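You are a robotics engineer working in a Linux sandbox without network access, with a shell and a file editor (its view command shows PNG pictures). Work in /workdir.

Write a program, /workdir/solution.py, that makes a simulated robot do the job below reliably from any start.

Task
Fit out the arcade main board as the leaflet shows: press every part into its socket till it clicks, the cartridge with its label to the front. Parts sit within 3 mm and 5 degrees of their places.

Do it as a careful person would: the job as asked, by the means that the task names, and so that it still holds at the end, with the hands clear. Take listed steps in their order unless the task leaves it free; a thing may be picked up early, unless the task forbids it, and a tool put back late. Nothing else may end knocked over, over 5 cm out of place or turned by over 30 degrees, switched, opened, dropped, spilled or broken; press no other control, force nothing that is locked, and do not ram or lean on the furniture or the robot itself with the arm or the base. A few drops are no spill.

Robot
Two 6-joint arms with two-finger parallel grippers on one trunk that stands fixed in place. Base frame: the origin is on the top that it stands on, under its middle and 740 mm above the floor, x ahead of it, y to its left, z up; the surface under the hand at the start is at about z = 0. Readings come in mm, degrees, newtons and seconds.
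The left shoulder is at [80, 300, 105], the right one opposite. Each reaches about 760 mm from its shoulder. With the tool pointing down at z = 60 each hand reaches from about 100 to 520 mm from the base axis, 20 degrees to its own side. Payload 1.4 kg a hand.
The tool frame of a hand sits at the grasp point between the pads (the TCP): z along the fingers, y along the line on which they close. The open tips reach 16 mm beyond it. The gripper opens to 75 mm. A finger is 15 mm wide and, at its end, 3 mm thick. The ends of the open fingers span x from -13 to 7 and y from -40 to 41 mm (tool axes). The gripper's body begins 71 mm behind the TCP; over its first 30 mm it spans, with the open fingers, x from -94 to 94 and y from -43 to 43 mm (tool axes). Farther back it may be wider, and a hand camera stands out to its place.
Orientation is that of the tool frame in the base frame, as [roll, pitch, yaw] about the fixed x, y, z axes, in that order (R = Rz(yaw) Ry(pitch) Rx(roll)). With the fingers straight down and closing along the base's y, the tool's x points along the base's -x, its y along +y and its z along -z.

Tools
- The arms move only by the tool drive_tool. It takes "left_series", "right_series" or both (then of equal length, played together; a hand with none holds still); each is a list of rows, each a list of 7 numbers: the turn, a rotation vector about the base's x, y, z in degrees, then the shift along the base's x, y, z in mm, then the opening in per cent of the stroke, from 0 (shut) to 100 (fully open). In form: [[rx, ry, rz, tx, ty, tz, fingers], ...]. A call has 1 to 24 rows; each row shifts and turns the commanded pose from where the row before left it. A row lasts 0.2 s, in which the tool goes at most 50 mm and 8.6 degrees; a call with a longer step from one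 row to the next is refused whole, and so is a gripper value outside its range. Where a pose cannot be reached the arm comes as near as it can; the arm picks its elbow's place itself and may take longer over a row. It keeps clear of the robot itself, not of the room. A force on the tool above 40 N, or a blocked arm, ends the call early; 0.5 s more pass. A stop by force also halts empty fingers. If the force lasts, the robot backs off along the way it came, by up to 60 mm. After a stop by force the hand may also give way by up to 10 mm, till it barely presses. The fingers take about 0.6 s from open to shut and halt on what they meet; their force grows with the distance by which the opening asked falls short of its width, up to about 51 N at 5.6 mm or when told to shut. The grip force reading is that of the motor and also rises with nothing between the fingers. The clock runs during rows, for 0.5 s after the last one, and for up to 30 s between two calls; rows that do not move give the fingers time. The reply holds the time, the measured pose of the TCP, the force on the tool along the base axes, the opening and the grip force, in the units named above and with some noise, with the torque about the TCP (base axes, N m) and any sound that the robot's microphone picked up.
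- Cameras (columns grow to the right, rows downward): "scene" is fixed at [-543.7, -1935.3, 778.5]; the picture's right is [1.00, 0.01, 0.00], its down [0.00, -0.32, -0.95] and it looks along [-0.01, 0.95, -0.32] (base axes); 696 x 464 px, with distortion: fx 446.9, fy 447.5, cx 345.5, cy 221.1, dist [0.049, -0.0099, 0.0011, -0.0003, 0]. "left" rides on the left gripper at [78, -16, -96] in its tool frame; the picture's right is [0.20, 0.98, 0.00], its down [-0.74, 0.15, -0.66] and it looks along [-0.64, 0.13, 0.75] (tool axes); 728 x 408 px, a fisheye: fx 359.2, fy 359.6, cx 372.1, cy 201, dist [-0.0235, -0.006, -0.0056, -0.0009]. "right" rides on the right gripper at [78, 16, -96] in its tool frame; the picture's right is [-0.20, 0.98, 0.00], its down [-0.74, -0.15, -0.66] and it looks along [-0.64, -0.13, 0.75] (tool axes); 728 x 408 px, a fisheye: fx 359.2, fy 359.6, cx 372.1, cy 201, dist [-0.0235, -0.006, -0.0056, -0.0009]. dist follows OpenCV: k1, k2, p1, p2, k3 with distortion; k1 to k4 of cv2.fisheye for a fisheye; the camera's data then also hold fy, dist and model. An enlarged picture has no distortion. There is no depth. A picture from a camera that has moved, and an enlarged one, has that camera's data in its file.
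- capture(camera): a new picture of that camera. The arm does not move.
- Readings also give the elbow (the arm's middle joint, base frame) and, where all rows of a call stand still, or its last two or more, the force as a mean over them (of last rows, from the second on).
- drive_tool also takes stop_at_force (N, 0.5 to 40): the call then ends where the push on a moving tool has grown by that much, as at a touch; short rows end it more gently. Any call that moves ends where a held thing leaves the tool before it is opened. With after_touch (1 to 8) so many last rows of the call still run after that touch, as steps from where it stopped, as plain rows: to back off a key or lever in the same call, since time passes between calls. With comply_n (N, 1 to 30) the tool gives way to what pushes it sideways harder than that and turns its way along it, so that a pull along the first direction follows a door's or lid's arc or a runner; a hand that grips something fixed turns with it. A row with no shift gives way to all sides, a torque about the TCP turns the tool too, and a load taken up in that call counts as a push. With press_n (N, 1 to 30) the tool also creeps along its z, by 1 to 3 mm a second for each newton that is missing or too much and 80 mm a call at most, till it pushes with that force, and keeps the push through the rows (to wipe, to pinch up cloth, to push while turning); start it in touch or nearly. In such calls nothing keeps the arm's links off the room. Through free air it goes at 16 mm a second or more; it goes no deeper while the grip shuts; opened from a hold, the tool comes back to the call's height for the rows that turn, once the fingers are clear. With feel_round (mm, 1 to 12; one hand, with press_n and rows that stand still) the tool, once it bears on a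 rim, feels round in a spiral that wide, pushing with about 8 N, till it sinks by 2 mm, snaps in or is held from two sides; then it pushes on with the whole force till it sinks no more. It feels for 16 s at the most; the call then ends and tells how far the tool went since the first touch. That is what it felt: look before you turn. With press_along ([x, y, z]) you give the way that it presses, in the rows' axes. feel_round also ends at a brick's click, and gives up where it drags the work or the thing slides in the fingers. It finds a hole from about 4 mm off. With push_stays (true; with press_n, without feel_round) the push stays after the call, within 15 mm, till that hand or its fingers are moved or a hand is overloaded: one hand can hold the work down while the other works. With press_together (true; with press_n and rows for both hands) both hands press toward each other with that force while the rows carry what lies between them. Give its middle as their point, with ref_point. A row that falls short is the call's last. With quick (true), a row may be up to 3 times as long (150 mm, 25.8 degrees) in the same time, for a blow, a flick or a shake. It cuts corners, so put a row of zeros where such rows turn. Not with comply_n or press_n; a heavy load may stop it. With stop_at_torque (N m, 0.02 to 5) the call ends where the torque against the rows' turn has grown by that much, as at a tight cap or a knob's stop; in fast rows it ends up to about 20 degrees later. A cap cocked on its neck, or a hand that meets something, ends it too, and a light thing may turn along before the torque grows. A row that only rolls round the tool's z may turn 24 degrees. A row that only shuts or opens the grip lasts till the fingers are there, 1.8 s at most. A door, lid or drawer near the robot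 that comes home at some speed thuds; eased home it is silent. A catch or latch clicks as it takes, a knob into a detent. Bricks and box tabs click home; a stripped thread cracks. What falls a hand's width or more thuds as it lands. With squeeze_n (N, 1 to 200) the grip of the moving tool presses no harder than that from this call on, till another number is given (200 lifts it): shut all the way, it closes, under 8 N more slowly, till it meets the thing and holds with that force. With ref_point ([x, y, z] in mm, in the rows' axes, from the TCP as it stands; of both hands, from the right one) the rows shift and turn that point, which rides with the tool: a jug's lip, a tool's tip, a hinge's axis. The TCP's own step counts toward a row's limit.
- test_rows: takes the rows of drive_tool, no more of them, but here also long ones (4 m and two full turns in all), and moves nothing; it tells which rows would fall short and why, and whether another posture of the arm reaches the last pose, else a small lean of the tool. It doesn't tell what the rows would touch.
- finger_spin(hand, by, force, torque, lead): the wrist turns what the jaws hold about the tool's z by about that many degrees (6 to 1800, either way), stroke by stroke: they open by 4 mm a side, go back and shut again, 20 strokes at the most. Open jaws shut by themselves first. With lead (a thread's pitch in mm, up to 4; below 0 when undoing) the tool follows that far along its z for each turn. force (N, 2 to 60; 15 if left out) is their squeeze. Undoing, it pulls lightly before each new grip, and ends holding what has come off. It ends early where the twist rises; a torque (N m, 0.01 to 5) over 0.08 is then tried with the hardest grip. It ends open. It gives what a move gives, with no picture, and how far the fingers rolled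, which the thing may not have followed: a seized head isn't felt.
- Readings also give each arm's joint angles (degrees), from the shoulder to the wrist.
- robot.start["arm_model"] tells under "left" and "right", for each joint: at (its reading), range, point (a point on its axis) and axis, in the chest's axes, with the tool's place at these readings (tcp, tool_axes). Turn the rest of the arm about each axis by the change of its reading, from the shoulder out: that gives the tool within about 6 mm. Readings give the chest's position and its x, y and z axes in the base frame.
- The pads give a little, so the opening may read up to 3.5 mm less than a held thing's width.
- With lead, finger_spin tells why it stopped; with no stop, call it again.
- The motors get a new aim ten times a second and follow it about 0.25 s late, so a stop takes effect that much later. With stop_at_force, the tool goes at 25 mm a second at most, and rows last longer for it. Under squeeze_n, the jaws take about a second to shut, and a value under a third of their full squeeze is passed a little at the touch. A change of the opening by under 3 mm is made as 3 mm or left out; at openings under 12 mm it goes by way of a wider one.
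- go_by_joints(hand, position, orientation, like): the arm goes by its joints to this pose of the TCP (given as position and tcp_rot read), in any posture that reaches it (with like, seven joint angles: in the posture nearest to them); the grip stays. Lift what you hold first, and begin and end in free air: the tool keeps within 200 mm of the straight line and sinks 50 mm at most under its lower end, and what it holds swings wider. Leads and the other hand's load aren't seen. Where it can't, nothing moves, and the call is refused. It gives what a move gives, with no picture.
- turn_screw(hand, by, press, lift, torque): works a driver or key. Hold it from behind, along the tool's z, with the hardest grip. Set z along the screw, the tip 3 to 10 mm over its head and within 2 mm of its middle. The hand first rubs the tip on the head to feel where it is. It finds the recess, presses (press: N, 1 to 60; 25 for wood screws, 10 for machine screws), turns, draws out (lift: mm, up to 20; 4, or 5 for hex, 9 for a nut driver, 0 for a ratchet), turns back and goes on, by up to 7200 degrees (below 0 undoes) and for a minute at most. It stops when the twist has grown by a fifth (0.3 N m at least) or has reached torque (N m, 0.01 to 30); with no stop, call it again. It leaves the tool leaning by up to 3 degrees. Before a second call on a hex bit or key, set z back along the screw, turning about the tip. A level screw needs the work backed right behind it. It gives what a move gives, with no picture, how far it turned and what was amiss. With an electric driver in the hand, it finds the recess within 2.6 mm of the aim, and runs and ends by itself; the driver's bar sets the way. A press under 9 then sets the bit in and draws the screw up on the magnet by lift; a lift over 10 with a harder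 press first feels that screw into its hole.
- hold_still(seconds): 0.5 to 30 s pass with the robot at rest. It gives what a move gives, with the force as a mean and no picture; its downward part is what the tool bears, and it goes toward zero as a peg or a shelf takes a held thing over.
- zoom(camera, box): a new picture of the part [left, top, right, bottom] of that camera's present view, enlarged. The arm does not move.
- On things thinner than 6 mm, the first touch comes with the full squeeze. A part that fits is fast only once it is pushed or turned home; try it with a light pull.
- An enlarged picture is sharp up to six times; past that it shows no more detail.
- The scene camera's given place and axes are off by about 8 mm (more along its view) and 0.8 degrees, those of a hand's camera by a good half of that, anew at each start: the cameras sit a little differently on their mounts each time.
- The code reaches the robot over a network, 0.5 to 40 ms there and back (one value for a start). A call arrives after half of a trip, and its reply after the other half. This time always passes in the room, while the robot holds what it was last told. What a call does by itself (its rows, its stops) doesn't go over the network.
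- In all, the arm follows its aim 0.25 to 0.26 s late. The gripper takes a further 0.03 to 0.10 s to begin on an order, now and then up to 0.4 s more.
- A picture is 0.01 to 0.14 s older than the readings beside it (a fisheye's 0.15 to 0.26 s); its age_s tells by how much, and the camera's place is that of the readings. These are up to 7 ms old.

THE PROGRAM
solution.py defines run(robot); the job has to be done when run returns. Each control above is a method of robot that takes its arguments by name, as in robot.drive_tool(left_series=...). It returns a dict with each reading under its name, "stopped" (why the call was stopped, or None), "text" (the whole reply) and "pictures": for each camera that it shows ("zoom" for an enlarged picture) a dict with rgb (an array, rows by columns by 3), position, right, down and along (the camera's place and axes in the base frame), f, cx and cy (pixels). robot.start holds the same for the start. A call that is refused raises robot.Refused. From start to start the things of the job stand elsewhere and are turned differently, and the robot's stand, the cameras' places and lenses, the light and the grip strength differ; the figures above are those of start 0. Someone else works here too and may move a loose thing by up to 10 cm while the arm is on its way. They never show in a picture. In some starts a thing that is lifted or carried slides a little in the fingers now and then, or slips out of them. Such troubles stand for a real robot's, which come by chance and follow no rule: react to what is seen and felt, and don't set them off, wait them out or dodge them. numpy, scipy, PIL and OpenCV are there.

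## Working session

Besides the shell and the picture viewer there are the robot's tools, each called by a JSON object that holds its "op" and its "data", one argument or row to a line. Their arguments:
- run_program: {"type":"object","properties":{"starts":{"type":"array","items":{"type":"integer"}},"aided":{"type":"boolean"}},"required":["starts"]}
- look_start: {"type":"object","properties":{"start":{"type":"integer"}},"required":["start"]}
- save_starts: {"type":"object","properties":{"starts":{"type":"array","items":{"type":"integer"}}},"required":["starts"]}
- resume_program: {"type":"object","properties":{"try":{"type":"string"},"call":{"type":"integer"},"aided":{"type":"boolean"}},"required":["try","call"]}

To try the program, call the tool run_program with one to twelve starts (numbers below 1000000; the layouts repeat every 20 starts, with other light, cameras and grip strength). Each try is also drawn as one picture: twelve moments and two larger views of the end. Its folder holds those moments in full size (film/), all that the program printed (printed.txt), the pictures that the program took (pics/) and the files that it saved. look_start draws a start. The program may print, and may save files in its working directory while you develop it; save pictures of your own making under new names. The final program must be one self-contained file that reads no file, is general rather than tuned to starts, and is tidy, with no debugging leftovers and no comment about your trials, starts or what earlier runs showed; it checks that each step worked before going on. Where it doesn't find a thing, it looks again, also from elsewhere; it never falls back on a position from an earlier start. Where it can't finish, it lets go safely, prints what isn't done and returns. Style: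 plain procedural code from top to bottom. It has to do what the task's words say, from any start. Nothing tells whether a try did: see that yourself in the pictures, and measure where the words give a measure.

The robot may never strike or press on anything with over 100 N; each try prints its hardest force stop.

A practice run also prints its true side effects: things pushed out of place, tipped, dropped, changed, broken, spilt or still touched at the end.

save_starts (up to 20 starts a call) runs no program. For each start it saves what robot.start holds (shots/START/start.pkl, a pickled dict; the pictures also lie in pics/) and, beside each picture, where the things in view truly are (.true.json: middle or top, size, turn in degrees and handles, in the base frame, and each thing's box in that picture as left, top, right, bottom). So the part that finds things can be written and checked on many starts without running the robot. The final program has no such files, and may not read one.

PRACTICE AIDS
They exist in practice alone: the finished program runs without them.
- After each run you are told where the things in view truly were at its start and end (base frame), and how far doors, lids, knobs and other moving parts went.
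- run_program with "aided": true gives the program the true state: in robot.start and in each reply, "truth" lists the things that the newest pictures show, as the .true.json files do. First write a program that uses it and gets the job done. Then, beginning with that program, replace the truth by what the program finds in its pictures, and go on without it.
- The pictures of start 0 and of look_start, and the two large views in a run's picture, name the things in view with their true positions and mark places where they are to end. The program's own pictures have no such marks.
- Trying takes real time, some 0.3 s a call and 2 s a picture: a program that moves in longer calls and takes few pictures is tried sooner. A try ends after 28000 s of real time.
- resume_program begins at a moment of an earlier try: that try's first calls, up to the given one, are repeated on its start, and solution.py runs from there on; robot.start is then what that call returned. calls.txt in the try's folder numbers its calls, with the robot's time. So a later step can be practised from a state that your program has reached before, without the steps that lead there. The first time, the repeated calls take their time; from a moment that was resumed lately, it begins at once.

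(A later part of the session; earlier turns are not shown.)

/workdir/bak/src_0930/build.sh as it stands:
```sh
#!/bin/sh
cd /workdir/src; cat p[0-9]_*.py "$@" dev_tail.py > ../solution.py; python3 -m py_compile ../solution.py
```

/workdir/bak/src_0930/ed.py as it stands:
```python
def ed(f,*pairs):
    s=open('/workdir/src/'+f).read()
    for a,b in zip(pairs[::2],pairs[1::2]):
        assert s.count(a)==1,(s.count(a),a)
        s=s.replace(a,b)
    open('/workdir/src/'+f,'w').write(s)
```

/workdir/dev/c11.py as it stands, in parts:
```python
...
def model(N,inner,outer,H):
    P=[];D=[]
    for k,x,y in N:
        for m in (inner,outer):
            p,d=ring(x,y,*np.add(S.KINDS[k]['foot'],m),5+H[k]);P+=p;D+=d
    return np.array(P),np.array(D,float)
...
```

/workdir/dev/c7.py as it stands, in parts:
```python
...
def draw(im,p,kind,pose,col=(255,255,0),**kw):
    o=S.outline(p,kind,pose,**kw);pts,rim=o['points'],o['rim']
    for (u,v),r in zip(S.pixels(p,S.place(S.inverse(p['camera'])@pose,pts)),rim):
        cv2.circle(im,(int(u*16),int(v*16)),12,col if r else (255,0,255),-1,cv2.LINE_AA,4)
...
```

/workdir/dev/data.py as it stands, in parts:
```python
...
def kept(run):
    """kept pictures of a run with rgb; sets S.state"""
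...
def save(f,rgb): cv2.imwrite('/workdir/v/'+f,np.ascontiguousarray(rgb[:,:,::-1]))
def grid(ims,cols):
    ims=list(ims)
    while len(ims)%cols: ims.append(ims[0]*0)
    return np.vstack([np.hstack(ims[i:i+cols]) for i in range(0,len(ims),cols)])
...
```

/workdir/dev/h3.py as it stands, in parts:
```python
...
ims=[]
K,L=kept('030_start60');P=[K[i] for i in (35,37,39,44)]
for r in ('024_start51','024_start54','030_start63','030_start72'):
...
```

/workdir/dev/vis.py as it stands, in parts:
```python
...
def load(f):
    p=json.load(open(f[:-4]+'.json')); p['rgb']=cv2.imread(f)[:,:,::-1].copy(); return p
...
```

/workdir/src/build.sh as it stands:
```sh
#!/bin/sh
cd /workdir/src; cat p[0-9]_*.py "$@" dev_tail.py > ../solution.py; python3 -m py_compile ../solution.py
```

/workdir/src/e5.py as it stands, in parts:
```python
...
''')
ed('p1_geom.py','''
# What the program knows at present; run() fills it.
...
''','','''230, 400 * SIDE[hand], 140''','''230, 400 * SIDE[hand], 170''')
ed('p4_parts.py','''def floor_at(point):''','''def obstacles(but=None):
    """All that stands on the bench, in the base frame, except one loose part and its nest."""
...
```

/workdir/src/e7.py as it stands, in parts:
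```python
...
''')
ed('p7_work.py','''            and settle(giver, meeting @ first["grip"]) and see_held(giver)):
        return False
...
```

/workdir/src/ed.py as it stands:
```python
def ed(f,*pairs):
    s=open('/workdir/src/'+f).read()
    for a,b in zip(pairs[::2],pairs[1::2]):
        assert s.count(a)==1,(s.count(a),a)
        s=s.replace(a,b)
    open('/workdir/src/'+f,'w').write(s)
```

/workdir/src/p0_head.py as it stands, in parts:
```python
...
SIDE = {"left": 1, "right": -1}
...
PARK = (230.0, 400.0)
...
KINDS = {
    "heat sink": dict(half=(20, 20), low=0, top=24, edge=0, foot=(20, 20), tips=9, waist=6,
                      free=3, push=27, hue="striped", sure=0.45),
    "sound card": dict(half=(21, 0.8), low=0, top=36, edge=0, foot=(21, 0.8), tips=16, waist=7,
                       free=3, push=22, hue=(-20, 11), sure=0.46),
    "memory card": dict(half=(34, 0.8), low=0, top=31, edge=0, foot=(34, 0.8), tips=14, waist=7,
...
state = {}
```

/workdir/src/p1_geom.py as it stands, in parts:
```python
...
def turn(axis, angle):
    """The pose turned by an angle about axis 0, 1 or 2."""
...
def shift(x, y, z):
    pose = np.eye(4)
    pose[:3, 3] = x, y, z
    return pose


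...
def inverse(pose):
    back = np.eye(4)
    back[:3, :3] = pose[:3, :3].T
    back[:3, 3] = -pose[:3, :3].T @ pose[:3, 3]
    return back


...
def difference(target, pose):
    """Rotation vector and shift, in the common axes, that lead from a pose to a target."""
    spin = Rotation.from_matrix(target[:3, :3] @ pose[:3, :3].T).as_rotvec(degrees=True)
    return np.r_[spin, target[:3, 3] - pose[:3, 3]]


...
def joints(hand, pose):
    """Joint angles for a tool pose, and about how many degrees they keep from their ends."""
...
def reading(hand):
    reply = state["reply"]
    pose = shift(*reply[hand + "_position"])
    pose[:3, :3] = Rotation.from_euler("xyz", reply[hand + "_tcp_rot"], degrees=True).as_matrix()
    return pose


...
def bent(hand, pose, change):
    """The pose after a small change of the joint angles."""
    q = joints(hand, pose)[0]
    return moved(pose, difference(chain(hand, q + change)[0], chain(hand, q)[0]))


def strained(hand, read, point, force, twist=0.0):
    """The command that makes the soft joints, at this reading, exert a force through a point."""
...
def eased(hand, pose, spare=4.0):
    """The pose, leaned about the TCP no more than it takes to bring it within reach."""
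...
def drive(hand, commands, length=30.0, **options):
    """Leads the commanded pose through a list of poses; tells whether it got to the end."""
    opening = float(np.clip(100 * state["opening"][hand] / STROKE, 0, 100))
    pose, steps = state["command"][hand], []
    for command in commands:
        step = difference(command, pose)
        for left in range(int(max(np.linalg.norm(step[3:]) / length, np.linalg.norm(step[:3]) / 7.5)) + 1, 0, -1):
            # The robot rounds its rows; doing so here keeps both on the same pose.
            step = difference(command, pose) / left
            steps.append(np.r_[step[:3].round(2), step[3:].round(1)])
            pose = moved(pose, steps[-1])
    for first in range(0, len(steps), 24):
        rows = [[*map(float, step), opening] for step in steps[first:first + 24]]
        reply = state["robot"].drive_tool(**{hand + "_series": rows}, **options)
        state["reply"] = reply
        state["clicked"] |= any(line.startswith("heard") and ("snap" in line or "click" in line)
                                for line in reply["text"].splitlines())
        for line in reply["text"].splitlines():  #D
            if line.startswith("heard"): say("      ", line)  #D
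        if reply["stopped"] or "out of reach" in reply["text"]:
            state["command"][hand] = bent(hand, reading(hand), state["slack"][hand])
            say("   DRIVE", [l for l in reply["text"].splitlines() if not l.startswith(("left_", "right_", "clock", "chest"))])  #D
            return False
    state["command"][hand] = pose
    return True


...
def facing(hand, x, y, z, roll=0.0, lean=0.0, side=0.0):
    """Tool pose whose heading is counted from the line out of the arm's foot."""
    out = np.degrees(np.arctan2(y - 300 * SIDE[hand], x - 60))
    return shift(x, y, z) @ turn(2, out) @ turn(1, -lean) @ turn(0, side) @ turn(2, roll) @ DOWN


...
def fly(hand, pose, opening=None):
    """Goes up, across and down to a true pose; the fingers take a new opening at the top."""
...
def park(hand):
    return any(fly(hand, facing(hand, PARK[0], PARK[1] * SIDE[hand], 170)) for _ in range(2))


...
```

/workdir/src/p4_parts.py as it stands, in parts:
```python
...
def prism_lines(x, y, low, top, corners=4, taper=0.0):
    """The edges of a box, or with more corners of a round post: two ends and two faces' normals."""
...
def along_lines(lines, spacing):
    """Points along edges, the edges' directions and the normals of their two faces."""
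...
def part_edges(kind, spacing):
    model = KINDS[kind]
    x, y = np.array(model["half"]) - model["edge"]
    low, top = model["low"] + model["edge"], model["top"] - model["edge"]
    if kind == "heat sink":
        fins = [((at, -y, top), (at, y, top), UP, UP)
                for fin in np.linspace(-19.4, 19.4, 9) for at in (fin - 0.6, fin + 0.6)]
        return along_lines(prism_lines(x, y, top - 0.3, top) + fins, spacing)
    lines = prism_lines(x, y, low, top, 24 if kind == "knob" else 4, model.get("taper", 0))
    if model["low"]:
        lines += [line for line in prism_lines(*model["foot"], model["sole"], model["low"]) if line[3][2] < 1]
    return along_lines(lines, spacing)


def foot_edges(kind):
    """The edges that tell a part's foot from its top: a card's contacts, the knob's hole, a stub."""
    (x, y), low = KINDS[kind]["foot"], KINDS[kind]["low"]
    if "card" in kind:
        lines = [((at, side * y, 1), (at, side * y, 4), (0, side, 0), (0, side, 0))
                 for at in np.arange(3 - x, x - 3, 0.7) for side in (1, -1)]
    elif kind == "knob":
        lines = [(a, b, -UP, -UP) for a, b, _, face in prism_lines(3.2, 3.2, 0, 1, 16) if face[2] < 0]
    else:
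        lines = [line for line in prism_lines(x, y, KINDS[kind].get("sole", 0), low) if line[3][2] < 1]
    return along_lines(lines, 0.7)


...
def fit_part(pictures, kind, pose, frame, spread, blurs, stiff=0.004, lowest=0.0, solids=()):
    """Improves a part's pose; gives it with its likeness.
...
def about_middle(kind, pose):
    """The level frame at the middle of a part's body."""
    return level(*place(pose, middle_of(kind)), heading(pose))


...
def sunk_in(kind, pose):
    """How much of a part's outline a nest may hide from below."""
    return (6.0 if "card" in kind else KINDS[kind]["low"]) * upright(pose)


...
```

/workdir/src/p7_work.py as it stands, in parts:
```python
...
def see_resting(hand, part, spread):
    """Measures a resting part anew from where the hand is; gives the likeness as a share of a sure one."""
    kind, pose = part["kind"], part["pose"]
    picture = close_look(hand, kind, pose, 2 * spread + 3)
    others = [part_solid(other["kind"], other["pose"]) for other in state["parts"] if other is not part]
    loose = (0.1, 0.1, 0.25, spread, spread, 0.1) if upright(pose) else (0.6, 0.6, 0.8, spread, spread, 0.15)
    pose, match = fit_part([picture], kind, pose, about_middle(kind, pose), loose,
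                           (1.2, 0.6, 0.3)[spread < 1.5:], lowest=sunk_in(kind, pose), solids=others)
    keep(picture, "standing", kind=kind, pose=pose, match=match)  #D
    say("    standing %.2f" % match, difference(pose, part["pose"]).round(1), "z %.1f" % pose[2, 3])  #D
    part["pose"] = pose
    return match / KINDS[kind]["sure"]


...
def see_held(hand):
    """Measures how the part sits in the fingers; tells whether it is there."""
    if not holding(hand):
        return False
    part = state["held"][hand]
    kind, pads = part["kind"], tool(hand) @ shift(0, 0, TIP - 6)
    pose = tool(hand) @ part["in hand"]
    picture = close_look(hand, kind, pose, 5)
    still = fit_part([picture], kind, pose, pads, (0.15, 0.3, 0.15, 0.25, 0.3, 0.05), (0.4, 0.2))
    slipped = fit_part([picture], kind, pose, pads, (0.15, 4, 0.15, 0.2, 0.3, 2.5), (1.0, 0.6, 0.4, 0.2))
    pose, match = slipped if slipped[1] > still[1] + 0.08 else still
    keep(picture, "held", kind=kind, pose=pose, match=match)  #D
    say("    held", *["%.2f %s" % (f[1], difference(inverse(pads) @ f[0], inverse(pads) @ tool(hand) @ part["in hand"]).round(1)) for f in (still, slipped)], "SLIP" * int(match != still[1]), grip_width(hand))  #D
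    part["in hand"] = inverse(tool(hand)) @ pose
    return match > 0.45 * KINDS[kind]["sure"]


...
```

```bash
cd /workdir/dev; cat > h4.py <<'EOF'
from data import *
from c7 import draw
import itertools
def edges(kind,spacing,W):
    m=S.KINDS[kind];lines=S.prism_lines(*m['half'],0,m['top'])
    lines+=W*[l for l in lines if np.linalg.norm(l[0]-l[1])<2]
    return S.along_lines(lines,spacing)
K,L=kept('030_start60');ims=[]
for i in (35,37,39,44,50,59):
    p=K[i];s=''
    ref=p['tool']@S.inverse(K[35]['tool'])@K[35]['pose']
    for W in (0,6):
        S.state.pop('edges',None);S.part_edges=lambda k,sp:edges(k,sp,W)
        k=p['kind'];pads=p['tool']@S.shift(0,0,10);F=[]
        for a,z in itertools.product((-12,-6,0,6,12),(0,4,8)):
            st=pads@S.shift(0,0,z)@S.turn(1,a)@S.inverse(pads)@ref
            F.append(S.fit_part([p],k,st,pads,(0.15,3,0.15,1,0.3,2),(1,.6,0.4,0.2),stiff=0.001))
        F.sort(key=lambda f:-f[1])
        for c in F[:2]: s+=' | %.2f %s'%(c[1],S.difference(S.inverse(pads)@c[0],S.inverse(pads)@ref)[[1,3,4,5]].round(1))
    print(i,s)
    im=p['rgb'].copy();draw(im,p,k,F[0][0]);ims.append(cv2.resize(im[::-1,::-1],(500,500),interpolation=cv2.INTER_AREA))
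save('a.png',grid(ims,3))
EOF
python3 h4.py
```

```text
35  | 0.70 [0.4 3.1 0.2 1.3] | 0.70 [0.6 2.6 0.5 3. ] | 0.71 [0.2 2.8 0.3 1.8] | 0.71 [0.4 2.5 0.5 2.8]
37  | 0.68 [0.3 2.6 0.4 2.4] | 0.68 [0.  2.9 0.2 1.2] | 0.69 [0.2 2.8 0.3 1.7] | 0.69 [0.2 2.7 0.4 2.1]
39  | 0.71 [ 1.   4.6 -0.6 -1. ] | 0.71 [ 1.3  4.9 -0.7 -1.1] | 0.72 [0.2 2.8 0.5 1.8] | 0.71 [0.3 2.6 0.5 2.4]
44  | 0.77 [1.2 3.  0.3 2.2] | 0.77 [1.2 3.2 0.2 1.5] | 0.78 [1.2 2.9 0.4 2.4] | 0.78 [1.1 3.  0.3 2.1]
50  | 0.73 [5.  4.8 0.1 0.3] | 0.73 [5.1 4.8 0.1 0.3] | 0.74 [4.9 4.8 0.1 0.3] | 0.74 [4.9 4.9 0.1 0.1]
59  | 0.78 [12.6  6.9  0.5  0.5] | 0.77 [11.9  6.8  0.5 -0.2] | 0.78 [12.8  7.1  0.5  0.2] | 0.78 [12.9  7.   0.6  0.7]
```

```bash
cd /workdir/dev; cat > h5.py <<'EOF'
from data import *
from c7 import draw
import itertools
def edges(kind,spacing,W):
    m=S.KINDS[kind];lines=S.prism_lines(*m['half'],0,m['top'])
    lines+=W*[l for l in lines if np.linalg.norm(l[0]-l[1])<2]
    return S.along_lines(lines,spacing)
K,L=kept('030_start60');ims=[]
for i in (32,33,34):
    p=K[i];k=p['kind']
    for W in (0,6):
        S.state.pop('edges',None);S.part_edges=lambda k,sp:edges(k,sp,W)
        s=''
        for dx in (-4,-3,-2,-1,0,1,2,3,4):
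            st=p['pose']@S.shift(dx,0,0)
            c=S.fit_part([p],k,st,S.about_middle(k,st),(.1,.1,.25,.01,.5,.1),(.6,.3),lowest=6)
            s+=' %.2f'%c[1]
        print(i,W,s)
    im=p['rgb'].copy();draw(im,p,k,p['pose'],lowest=6);ims.append(cv2.resize(im[::-1,::-1],(600,600),interpolation=cv2.INTER_AREA))
print(S.inverse(K[34]['tool'])@K[34]['pose']);print(S.inverse(K[35]['tool'])@K[35]['pose'])
save('a.png',grid(ims,3))
EOF
python3 h5.py; cd ../runs; awk '/^K2/{on=1} /^VOL/{on=0} on' 030_start59/debug.txt | grep -v "push 1\|\] board\|lifted\|heard" | sed -e 's/  */ /g' -e 's/\[ /[/g' | awk '/^ \[[0-9]+\] /{n=$1;next} {print n,substr($0,1,110);n=""}'
```

```text
32 0  0.63 0.65 0.64 0.64 0.65 0.65 0.65 0.63 0.63
32 6  0.61 0.66 0.61 0.61 0.63 0.62 0.62 0.60 0.60
33 0  0.57 0.60 0.55 0.55 0.58 0.56 0.55 0.53 0.53
33 6  0.53 0.59 0.51 0.50 0.55 0.54 0.53 0.51 0.51
34 0  0.61 0.65 0.59 0.59 0.62 0.58 0.59 0.57 0.57
34 6  0.58 0.65 0.56 0.56 0.59 0.56 0.56 0.54 0.55
[[-1.   -0.    0.   -1.73]
 [-0.    1.    0.    0.19]
 [-0.    0.   -1.   30.59]
 [ 0.    0.    0.    1.  ]]
[[-1.    0.    0.   -1.73]
 [ 0.    1.    0.   -0.67]
 [-0.    0.   -1.   30.59]
 [ 0.    0.    0.    1.  ]]
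 K2 0 ('K2', 'right', 0, 0) call 356
[97]  standing 0.76 [0. -0.1 0.1 -1.9 -0.4 -0.1] z 4.9
[98]  standing 0.72 [0. -0.1 -0.1 -0.4 -1.3 -0.1] z 4.8
[99]  standing 0.70 [0. -0. 0.1 -0.1 1.1 -0.1] z 4.8
  miss [-0.8 -0.1 0.5]
[100]  held 0.65 [0.1 -0.1 0.1 -0.2 0.9 0. ] 0.70 [0.2 -1.4 0. -0.8 0.8 0.6] 16.9
[102]  held 0.58 [0.1 -0.2 0. -0. -0. 0. ] 0.59 [0.1 1.6 0. 0.1 -0.2 0.6] 16.9
[104]  held 0.51 [0.1 -0.1 0. -0.1 -0. 0. ] 0.50 [0.1 1.6 0. 0.4 -0.1 -0. ] 16.9
  hover [0. -0.5 0.5]
  down [-0. -0.3 7.5] [-0.4, 0.0, 3.1]
  push 6 [0.1 -0.3 6.6] of 7.0 [0.8, 1.5, 4.5]
[107]  rest [-0.4 -0.2 6.6] attempt 0 
[108]  held 0.59 [-0. 0.2 0. 0.1 -0. 0. ] 0.61 [-0.1 0.2 0. -0.1 -0.1 0.4] 16.9
  hover [0.7 -0.5 2.2]
  down [0.5 -0.3 6.3] [1.5, 1.8, 3.5]
  push 6 [0.4 -0.2 5.4] of 7.0 [1.4, 1.0, 5.7]
  rest [0.7 -0.8 0.2] attempt 1 CLICK
 K3 0 ('K3', 'right', 0, 0) call 396
[110]  standing 0.74 [0. -0.1 -0. -2.5 -1.3 -0.1] z 4.9
[111]  standing 0.66 [0. -0.1 -0.1 -0.3 0.5 -0.1] z 4.8
[112]  standing 0.68 [0. -0. 0. -0. -0.1 -0.1] z 4.7
  miss [-0.1 -0.6 -0.4]
[113]  held 0.63 [-0.2 0.2 0.1 -0.6 1.1 0. ] 0.66 [-0. -1.4 0.1 -1. 1. 0.3] 17.1
[115]  held 0.54 [-0.1 -0.3 0. -0.1 0. -0. ] 0.50 [-0.1 1.1 -0. 0.3 0. -0.1] 16.9
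[117]  held 0.51 [-0.1 -0. 0. 0. -0. 0. ] 0.45 [0. 1.9 0. 0.6 -0.1 -0.1] 16.9
  hover [-0.2 0.2 1.7]
  down [-0.4 -0. 7.5] [-0.4, 0.1, 2.0]
  push 6 [-0.4 -0.5 6.5] of 7.0 [-1.3, -1.4, 4.4]
[120]  rest [-0.4 -0.1 6.9] attempt 0 
[121]  held 0.59 [-0.1 0.1 0. 0.1 0.1 0. ] 0.60 [-0.1 0.2 0.1 -0. 0. 0.2] 16.9
  hover [0.3 -0.7 0.3]
  down [0.3 0. 6.6] [0.7, 1.2, 4.0]
  push 6 [-0. 0.5 6.3] of 7.0 [4.4, 0.9, 5.3]
  rest [0. -0.2 0.5] attempt 1 CLICK
```

```bash
cd /workdir/dev; python3 - <<'EOF'
from data import *
L=pickle.load(open('/workdir/runs/030_start70/log.pkl','rb'));S.state.update(L['state']);h='right'
print('slack',S.state['slack'][h])
for i in range(570,len(L['log'])):
    n,kw,r=L['log'][i];S.state['reply']=r
    print(i,n,[k for k in kw],r[h+'_position'],r[h+'_joint angles'],S.joints(h,S.reading(h))[0].round(1))
    if i in(574,575): print(np.array(kw[h+'_series'])[:,:6].round(1).tolist())
print(L['log'][574][2]['text'][:400])
EOF
```

```text
slack [ 0.45  0.93 -1.26  1.45 -0.4  -0.9 ]
570 drive_tool ['right_series'] [144.0, -76.8, 48.4] [75.0, 4.5, 0.0, 117.9, 58.5, 91.0, -27.6] [ 75.    4.5  27.9 -31.5  -1.   27.6]
571 drive_tool ['right_series'] [144.4, -77.6, 79.3] [74.9, 2.6, 0.0, 112.7, 65.5, 91.1, -27.6] [ 74.9   2.6  22.7 -24.4  -1.1  27.6]
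572 drive_tool ['left_series'] [144.6, -77.0, 79.6] [74.9, 2.6, 0.0, 112.5, 65.6, 91.1, -27.6] [ 74.9   2.6  22.5 -24.4  -1.   27.6]
573 drive_tool ['right_series'] [270.1, -271.3, 148.2] [11.6, -4.8, 0.0, 103.8, 79.6, 92.6, -8.5] [ 11.6  -4.8  13.8 -10.4  -2.6   8.5]
574 drive_tool ['right_series'] [224.2, -396.9, 172.1] [-28.4, -6.1, 0.0, 99.9, 87.6, 93.5, 4.1] [-28.4  -6.1   9.9  -2.4  -3.5  -4. ]
[[-0.0, -0.2, -3.8, -0.6, -10.2, 1.7], [-0.0, -0.2, -3.8, -0.6, -10.1, 1.7], [-0.0, -0.2, -3.8, -1.6, -9.9, 1.7], [-0.0, -0.2, -3.8, -1.5, -9.9, 1.7], [-0.1, -0.2, -3.8, -2.6, -9.6, 1.7], [-0.0, -0.2, -3.8, -2.5, -9.5, 1.7], [-0.1, -0.2, -3.8, -3.4, -9.1, 1.7], [-0.1, -0.2, -3.8, -3.5, -9.1, 1.6], [-0.1, -0.2, -3.8, -4.3, -8.6, 1.7], [-0.1, -0.2, -3.8, -4.2, -8.5, 1.7], [-0.1, -0.2, -3.8, -5.0, -8.0, 1.6], [-0.1, -0.2, -3.8, -5.1, -8.0, 1.6], [-0.1, -0.2, -3.8, -5.7, -7.3, 1.7], [-0.1, -0.2, -3.8, -5.7, -7.3, 1.6], [3.0, 5.2, -0.1, -0.1, 0.1, 1.2], [1.2, 0.3, 1.3, 5.4, 1.2, 1.3], [-2.2, -0.6, -2.5, -10.0, -2.2, -2.5], [1.9, 0.5, 2.1, 8.6, 1.9, 2.2], [-1.6, -0.4, -1.8, -7.2, -1.6, -1.8], [1.3, 0.4, 1.5, 6.0, 1.3, 1.5], [-1.1, -0.3, -1.3, -5.1, -1.1, -1.3], [0.9, 0.2, 1.0, 4.2, 0.9, 1.1], [-0.7, -0.2, -0.8, -3.3, -0.7, -0.8], [0.3, 0.1, 0.4, 1.4, 0.3, 0.3]]
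575 drive_tool ['right_series'] [224.0, -397.8, 171.6] [-28.9, -6.0, 0.0, 99.9, 87.5, 93.2, 4.1] [-28.9  -6.1  10.   -2.5  -3.2  -4. ]
[[1.0, 0.7, -0.9, -3.4, -2.1, 1.4], [1.2, 0.3, 1.3, 5.3, 1.2, 1.3], [-2.2, -0.6, -2.5, -9.9, -2.2, -2.5], [1.9, 0.5, 2.1, 8.5, 1.9, 2.2], [-1.6, -0.4, -1.8, -7.1, -1.6, -1.8], [1.3, 0.4, 1.5, 6.0, 1.3, 1.5], [-1.1, -0.3, -1.3, -5.1, -1.1, -1.3], [0.9, 0.3, 1.0, 4.1, 0.9, 1.1], [-0.7, -0.2, -0.8, -3.2, -0.7, -0.9], [0.3, 0.1, 0.4, 1.4, 0.3, 0.4]]
clock: 1190.8
left_position: [229.2, 395.8, 168.6]
left_tcp_rot: [178.8, -1.6, -148.7]
left_contact_force: [-1.5, 0.8, 0.2]
left_ft_torque: [-0.01, -0.03, 0.03]
left_grip_width: 13.3
left_grip_force: 0.2
left_joint angles: [-29.1, -5.1, 0.0, 99.8, 87.0, 91.1, 2.2]
left_elbow: [57.0, 298.0, 367.9]
right_position: [224.2, -396.9, 172.1]
right_tcp_rot: [-176.4, -1.2, 147.6]
right_contact_force: [-0.8
```

```bash
cd /workdir/src; cat > /tmp/e1.py <<'EOF'
from ed import ed
ed('p1_geom.py',
'''    return any(fly(hand, facing(hand, PARK[0], PARK[1] * SIDE[hand], 170)) for _ in range(2))''',
'''    return any(fly(hand, eased(hand, facing(hand, PARK[0], PARK[1] * SIDE[hand], 170), 6.0)) for _ in range(2))''',
'''            state["command"][hand] = bent(hand, reading(hand), state["slack"][hand])
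''','''            # A stop ends a push; an arm that only falls short keeps it up.
            push, pose = reply[hand + "_contact_force"][2], bent(hand, reading(hand), state["slack"][hand])
            pushing = push > 5 and not reply["stopped"]
            state["command"][hand] = strained(hand, pose, pose[:3, 3], (0, 0, -push)) if pushing else pose
''')
ed('p4_parts.py',
'''    if model["low"]:
        lines += [line for line in prism_lines(*model["foot"]''','''    if "card" in kind:
        # Seen edge on, only its short edges tell where a card ends, so they count for more.
        lines += 6 * [line for line in lines if np.linalg.norm(line[0] - line[1]) < 2]
    if model["low"]:
        lines += [line for line in prism_lines(*model["foot"]''')
ed('p7_work.py',
'''(0.15, 0.3, 0.15, 0.25, 0.3, 0.05), (0.4, 0.2))''','''(0.15, 0.3, 0.15, 0.3, 0.45, 0.05), (0.4, 0.2))''',
'''(0.15, 4, 0.15, 0.2, 0.3, 2.5), (1.0''','''(0.15, 4, 0.15, 1.0, 0.45, 2.5), (1.0''')
EOF
PYTHONPATH=. python3 /tmp/e1.py; ./build.sh; cd ../dev; cat > h6.py <<'EOF'
# first standing look of cards, refitted from displaced starts
from data import *
bad=0;n=0;out=[]
for r in sys.argv[1:]:
    K,L=kept(r);S.state.pop('edges',None)
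    for i,p in enumerate(K):
        if p['tag']=='standing' and 'card' in p['kind'] and K[i-1]['tag']!='standing':
            k=p['kind'];d=[]
            for dx in (-4,-2,0,2,4):
                st=p['pose']@S.shift(dx,1,0)
                c=S.fit_part([p],k,st,S.about_middle(k,st),(.1,.1,.25,3,3,.1),(1.2,.6,.3),lowest=6)
                d.append((S.inverse(p['pose'])@c[0])[0,3])
            print(r[-2:],k[:3],np.round(d,1),'%.2f'%c[1],end=' | ' if n%2==0 else '\n');n+=1
EOF
python3 h6.py 030_start59 030_start60 030_start61 030_start62 030_start63 030_start70
```

```text
59 sou [-0. -0. -0. -0. -0.] 0.76 | 59 mem [0.  0.  0.  0.  0.1] 0.75
59 mem [0.2 0.2 0.2 0.2 0.2] 0.59 | 60 sou [-0. -0. -0. -0. -0.] 0.81
60 mem [-3.  -3.  -3.   0.1  0.2] 0.63 | 60 mem [-0.1 -0.1 -0.1 -0.  -0. ] 0.55
61 sou [-0.1 -0.1 -0.1 -0.1 -0.1] 0.77 | 61 mem [-0. -0. -0. -0. -0.] 0.53
61 mem [-0. -0. -0. -0. -0.] 0.54 | 62 sou [0. 0. 0. 0. 0.] 0.81
62 mem [-2.6 -2.6 -2.6  0.2  0.4] 0.62 | 62 mem [-0.6 -0.6 -0.5 -0.5 -0.5] 0.60
63 sou [0. 0. 0. 0. 0.] 0.78 | 63 mem [0.  0.  0.  0.  0.1] 0.73
63 mem [-0. -0. -0. -0.  0.] 0.66 | 70 sou [-0. -0. -0. -0. -0.] 0.79
70 mem [-0.1 -0.1 -0.1 -0.1 -0.1] 0.59 | 70 mem [-2.2 -2.2 -2.2  0.4  0.5] 0.68
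```

```bash
cd /workdir/dev; cat > h6.py <<'EOF'
# standing looks of cards: multi-start
from data import *
for r in sys.argv[1:]:
    K,L=kept(r);S.state.pop('edges',None)
    for i,p in enumerate(K):
        if p['tag']=='standing' and 'memory' in p['kind'] and K[i-1]['tag']!='standing':
          s=''
          for p in K[i:i+3]:
            k=p['kind'];d=[]
            for dx in (-3,0,3):
                st=p['pose']@S.shift(dx,0,0)
                c=S.fit_part([p],k,st,S.about_middle(k,st),(.1,.1,.25,1.5,1.5,.1),(1.2,.6,.3),lowest=6)
                d.append('%4.1f:%.2f'%((S.inverse(p['pose'])@c[0])[0,3],c[1]))
            s+=' '.join(d)+' | '
          print(r[-2:],s)
EOF
python3 h6.py 030_start59 030_start60 030_start61 030_start62 030_start63 030_start70 030_start72
```

```text
59  0.0:0.75  0.1:0.75  0.1:0.75 |  0.1:0.67  0.1:0.67  0.1:0.67 |  1.0:0.54  1.0:0.54  1.1:0.54 | 
59  0.2:0.59  0.2:0.59  0.2:0.59 |  0.6:0.51  0.6:0.51  0.6:0.51 |  0.6:0.54  0.6:0.54  0.6:0.55 | 
60 -3.0:0.66  0.0:0.63  0.5:0.63 | -3.2:0.60 -0.0:0.55  0.1:0.55 | -3.3:0.65 -3.3:0.66  0.1:0.59 | 
60 -0.1:0.55 -0.0:0.55 -0.0:0.55 | -0.4:0.52 -0.4:0.52 -0.4:0.51 | -0.1:0.62 -0.0:0.62 -0.0:0.62 | 
61 -0.0:0.53 -0.0:0.53  0.0:0.53 |  0.0:0.50  0.0:0.50  0.1:0.50 |  0.4:0.55  0.4:0.55  0.5:0.55 | 
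61 -0.0:0.54 -0.0:0.54  0.0:0.54 |  0.0:0.47  0.1:0.47  0.1:0.47 |  0.5:0.53  0.6:0.53  0.6:0.53 | 
62 -2.6:0.67  0.1:0.62  0.5:0.63 | -2.6:0.69 -2.6:0.69  0.0:0.63 | -0.1:0.68 -0.1:0.69 -0.0:0.68 | 
62 -0.6:0.60 -0.5:0.60 -0.5:0.60 | -0.7:0.62 -0.2:0.62  0.2:0.62 | -0.7:0.57 -0.1:0.57  0.1:0.57 | 
63  0.0:0.73  0.1:0.73  0.1:0.73 | -0.0:0.67  0.0:0.67  0.0:0.67 | -0.1:0.65 -0.0:0.65 -0.0:0.65 | 
63 -0.0:0.66 -0.0:0.66  0.0:0.66 | -0.0:0.56  0.0:0.56  0.0:0.56 | -0.1:0.60 -0.1:0.60 -0.1:0.60 | 
70 -0.2:0.59 -0.1:0.59 -0.1:0.59 | -0.2:0.52 -0.1:0.52 -0.1:0.52 | -0.6:0.55 -0.6:0.55 -0.5:0.55 | 
70 -2.2:0.71  0.1:0.68  1.2:0.68 | -0.1:0.61 -0.0:0.61 -0.0:0.61 | -0.0:0.58 -0.0:0.57  0.0:0.57 | 
72 -0.1:0.65 -0.1:0.65  3.1:0.61 | -0.0:0.58 -0.0:0.59  0.0:0.58 | -0.1:0.64 -0.1:0.64 -0.1:0.64 | 
72  0.0:0.53  0.0:0.53  0.1:0.53 | -0.1:0.48 -0.1:0.49 -0.1:0.49 | -0.1:0.64 -0.1:0.64 -0.0:0.64 | 
```

```bash
cd /workdir/src; cat > /tmp/e1.py <<'EOF'
from ed import ed
ed('p7_work.py',
'''    pose, match = fit_part([picture], kind, pose, about_middle(kind, pose), loose,
                           (1.2, 0.6, 0.3)[spread < 1.5:], lowest=sunk_in(kind, pose), solids=others)
''','''    starts = [pose @ shift(x, 0, 0) for x in ((0, -2.5, 2.5) if "card" in kind and spread > 1 else (0,))]
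    pose, match = max((fit_part([picture], kind, start, about_middle(kind, start), loose, (1.2, 0.6, 0.3)[spread < 1.5:],
                                lowest=sunk_in(kind, pose), solids=others) for start in starts), key=lambda fit: fit[1])
''')
EOF
PYTHONPATH=. python3 /tmp/e1.py; ./build.sh
```

```text
(no output)
```

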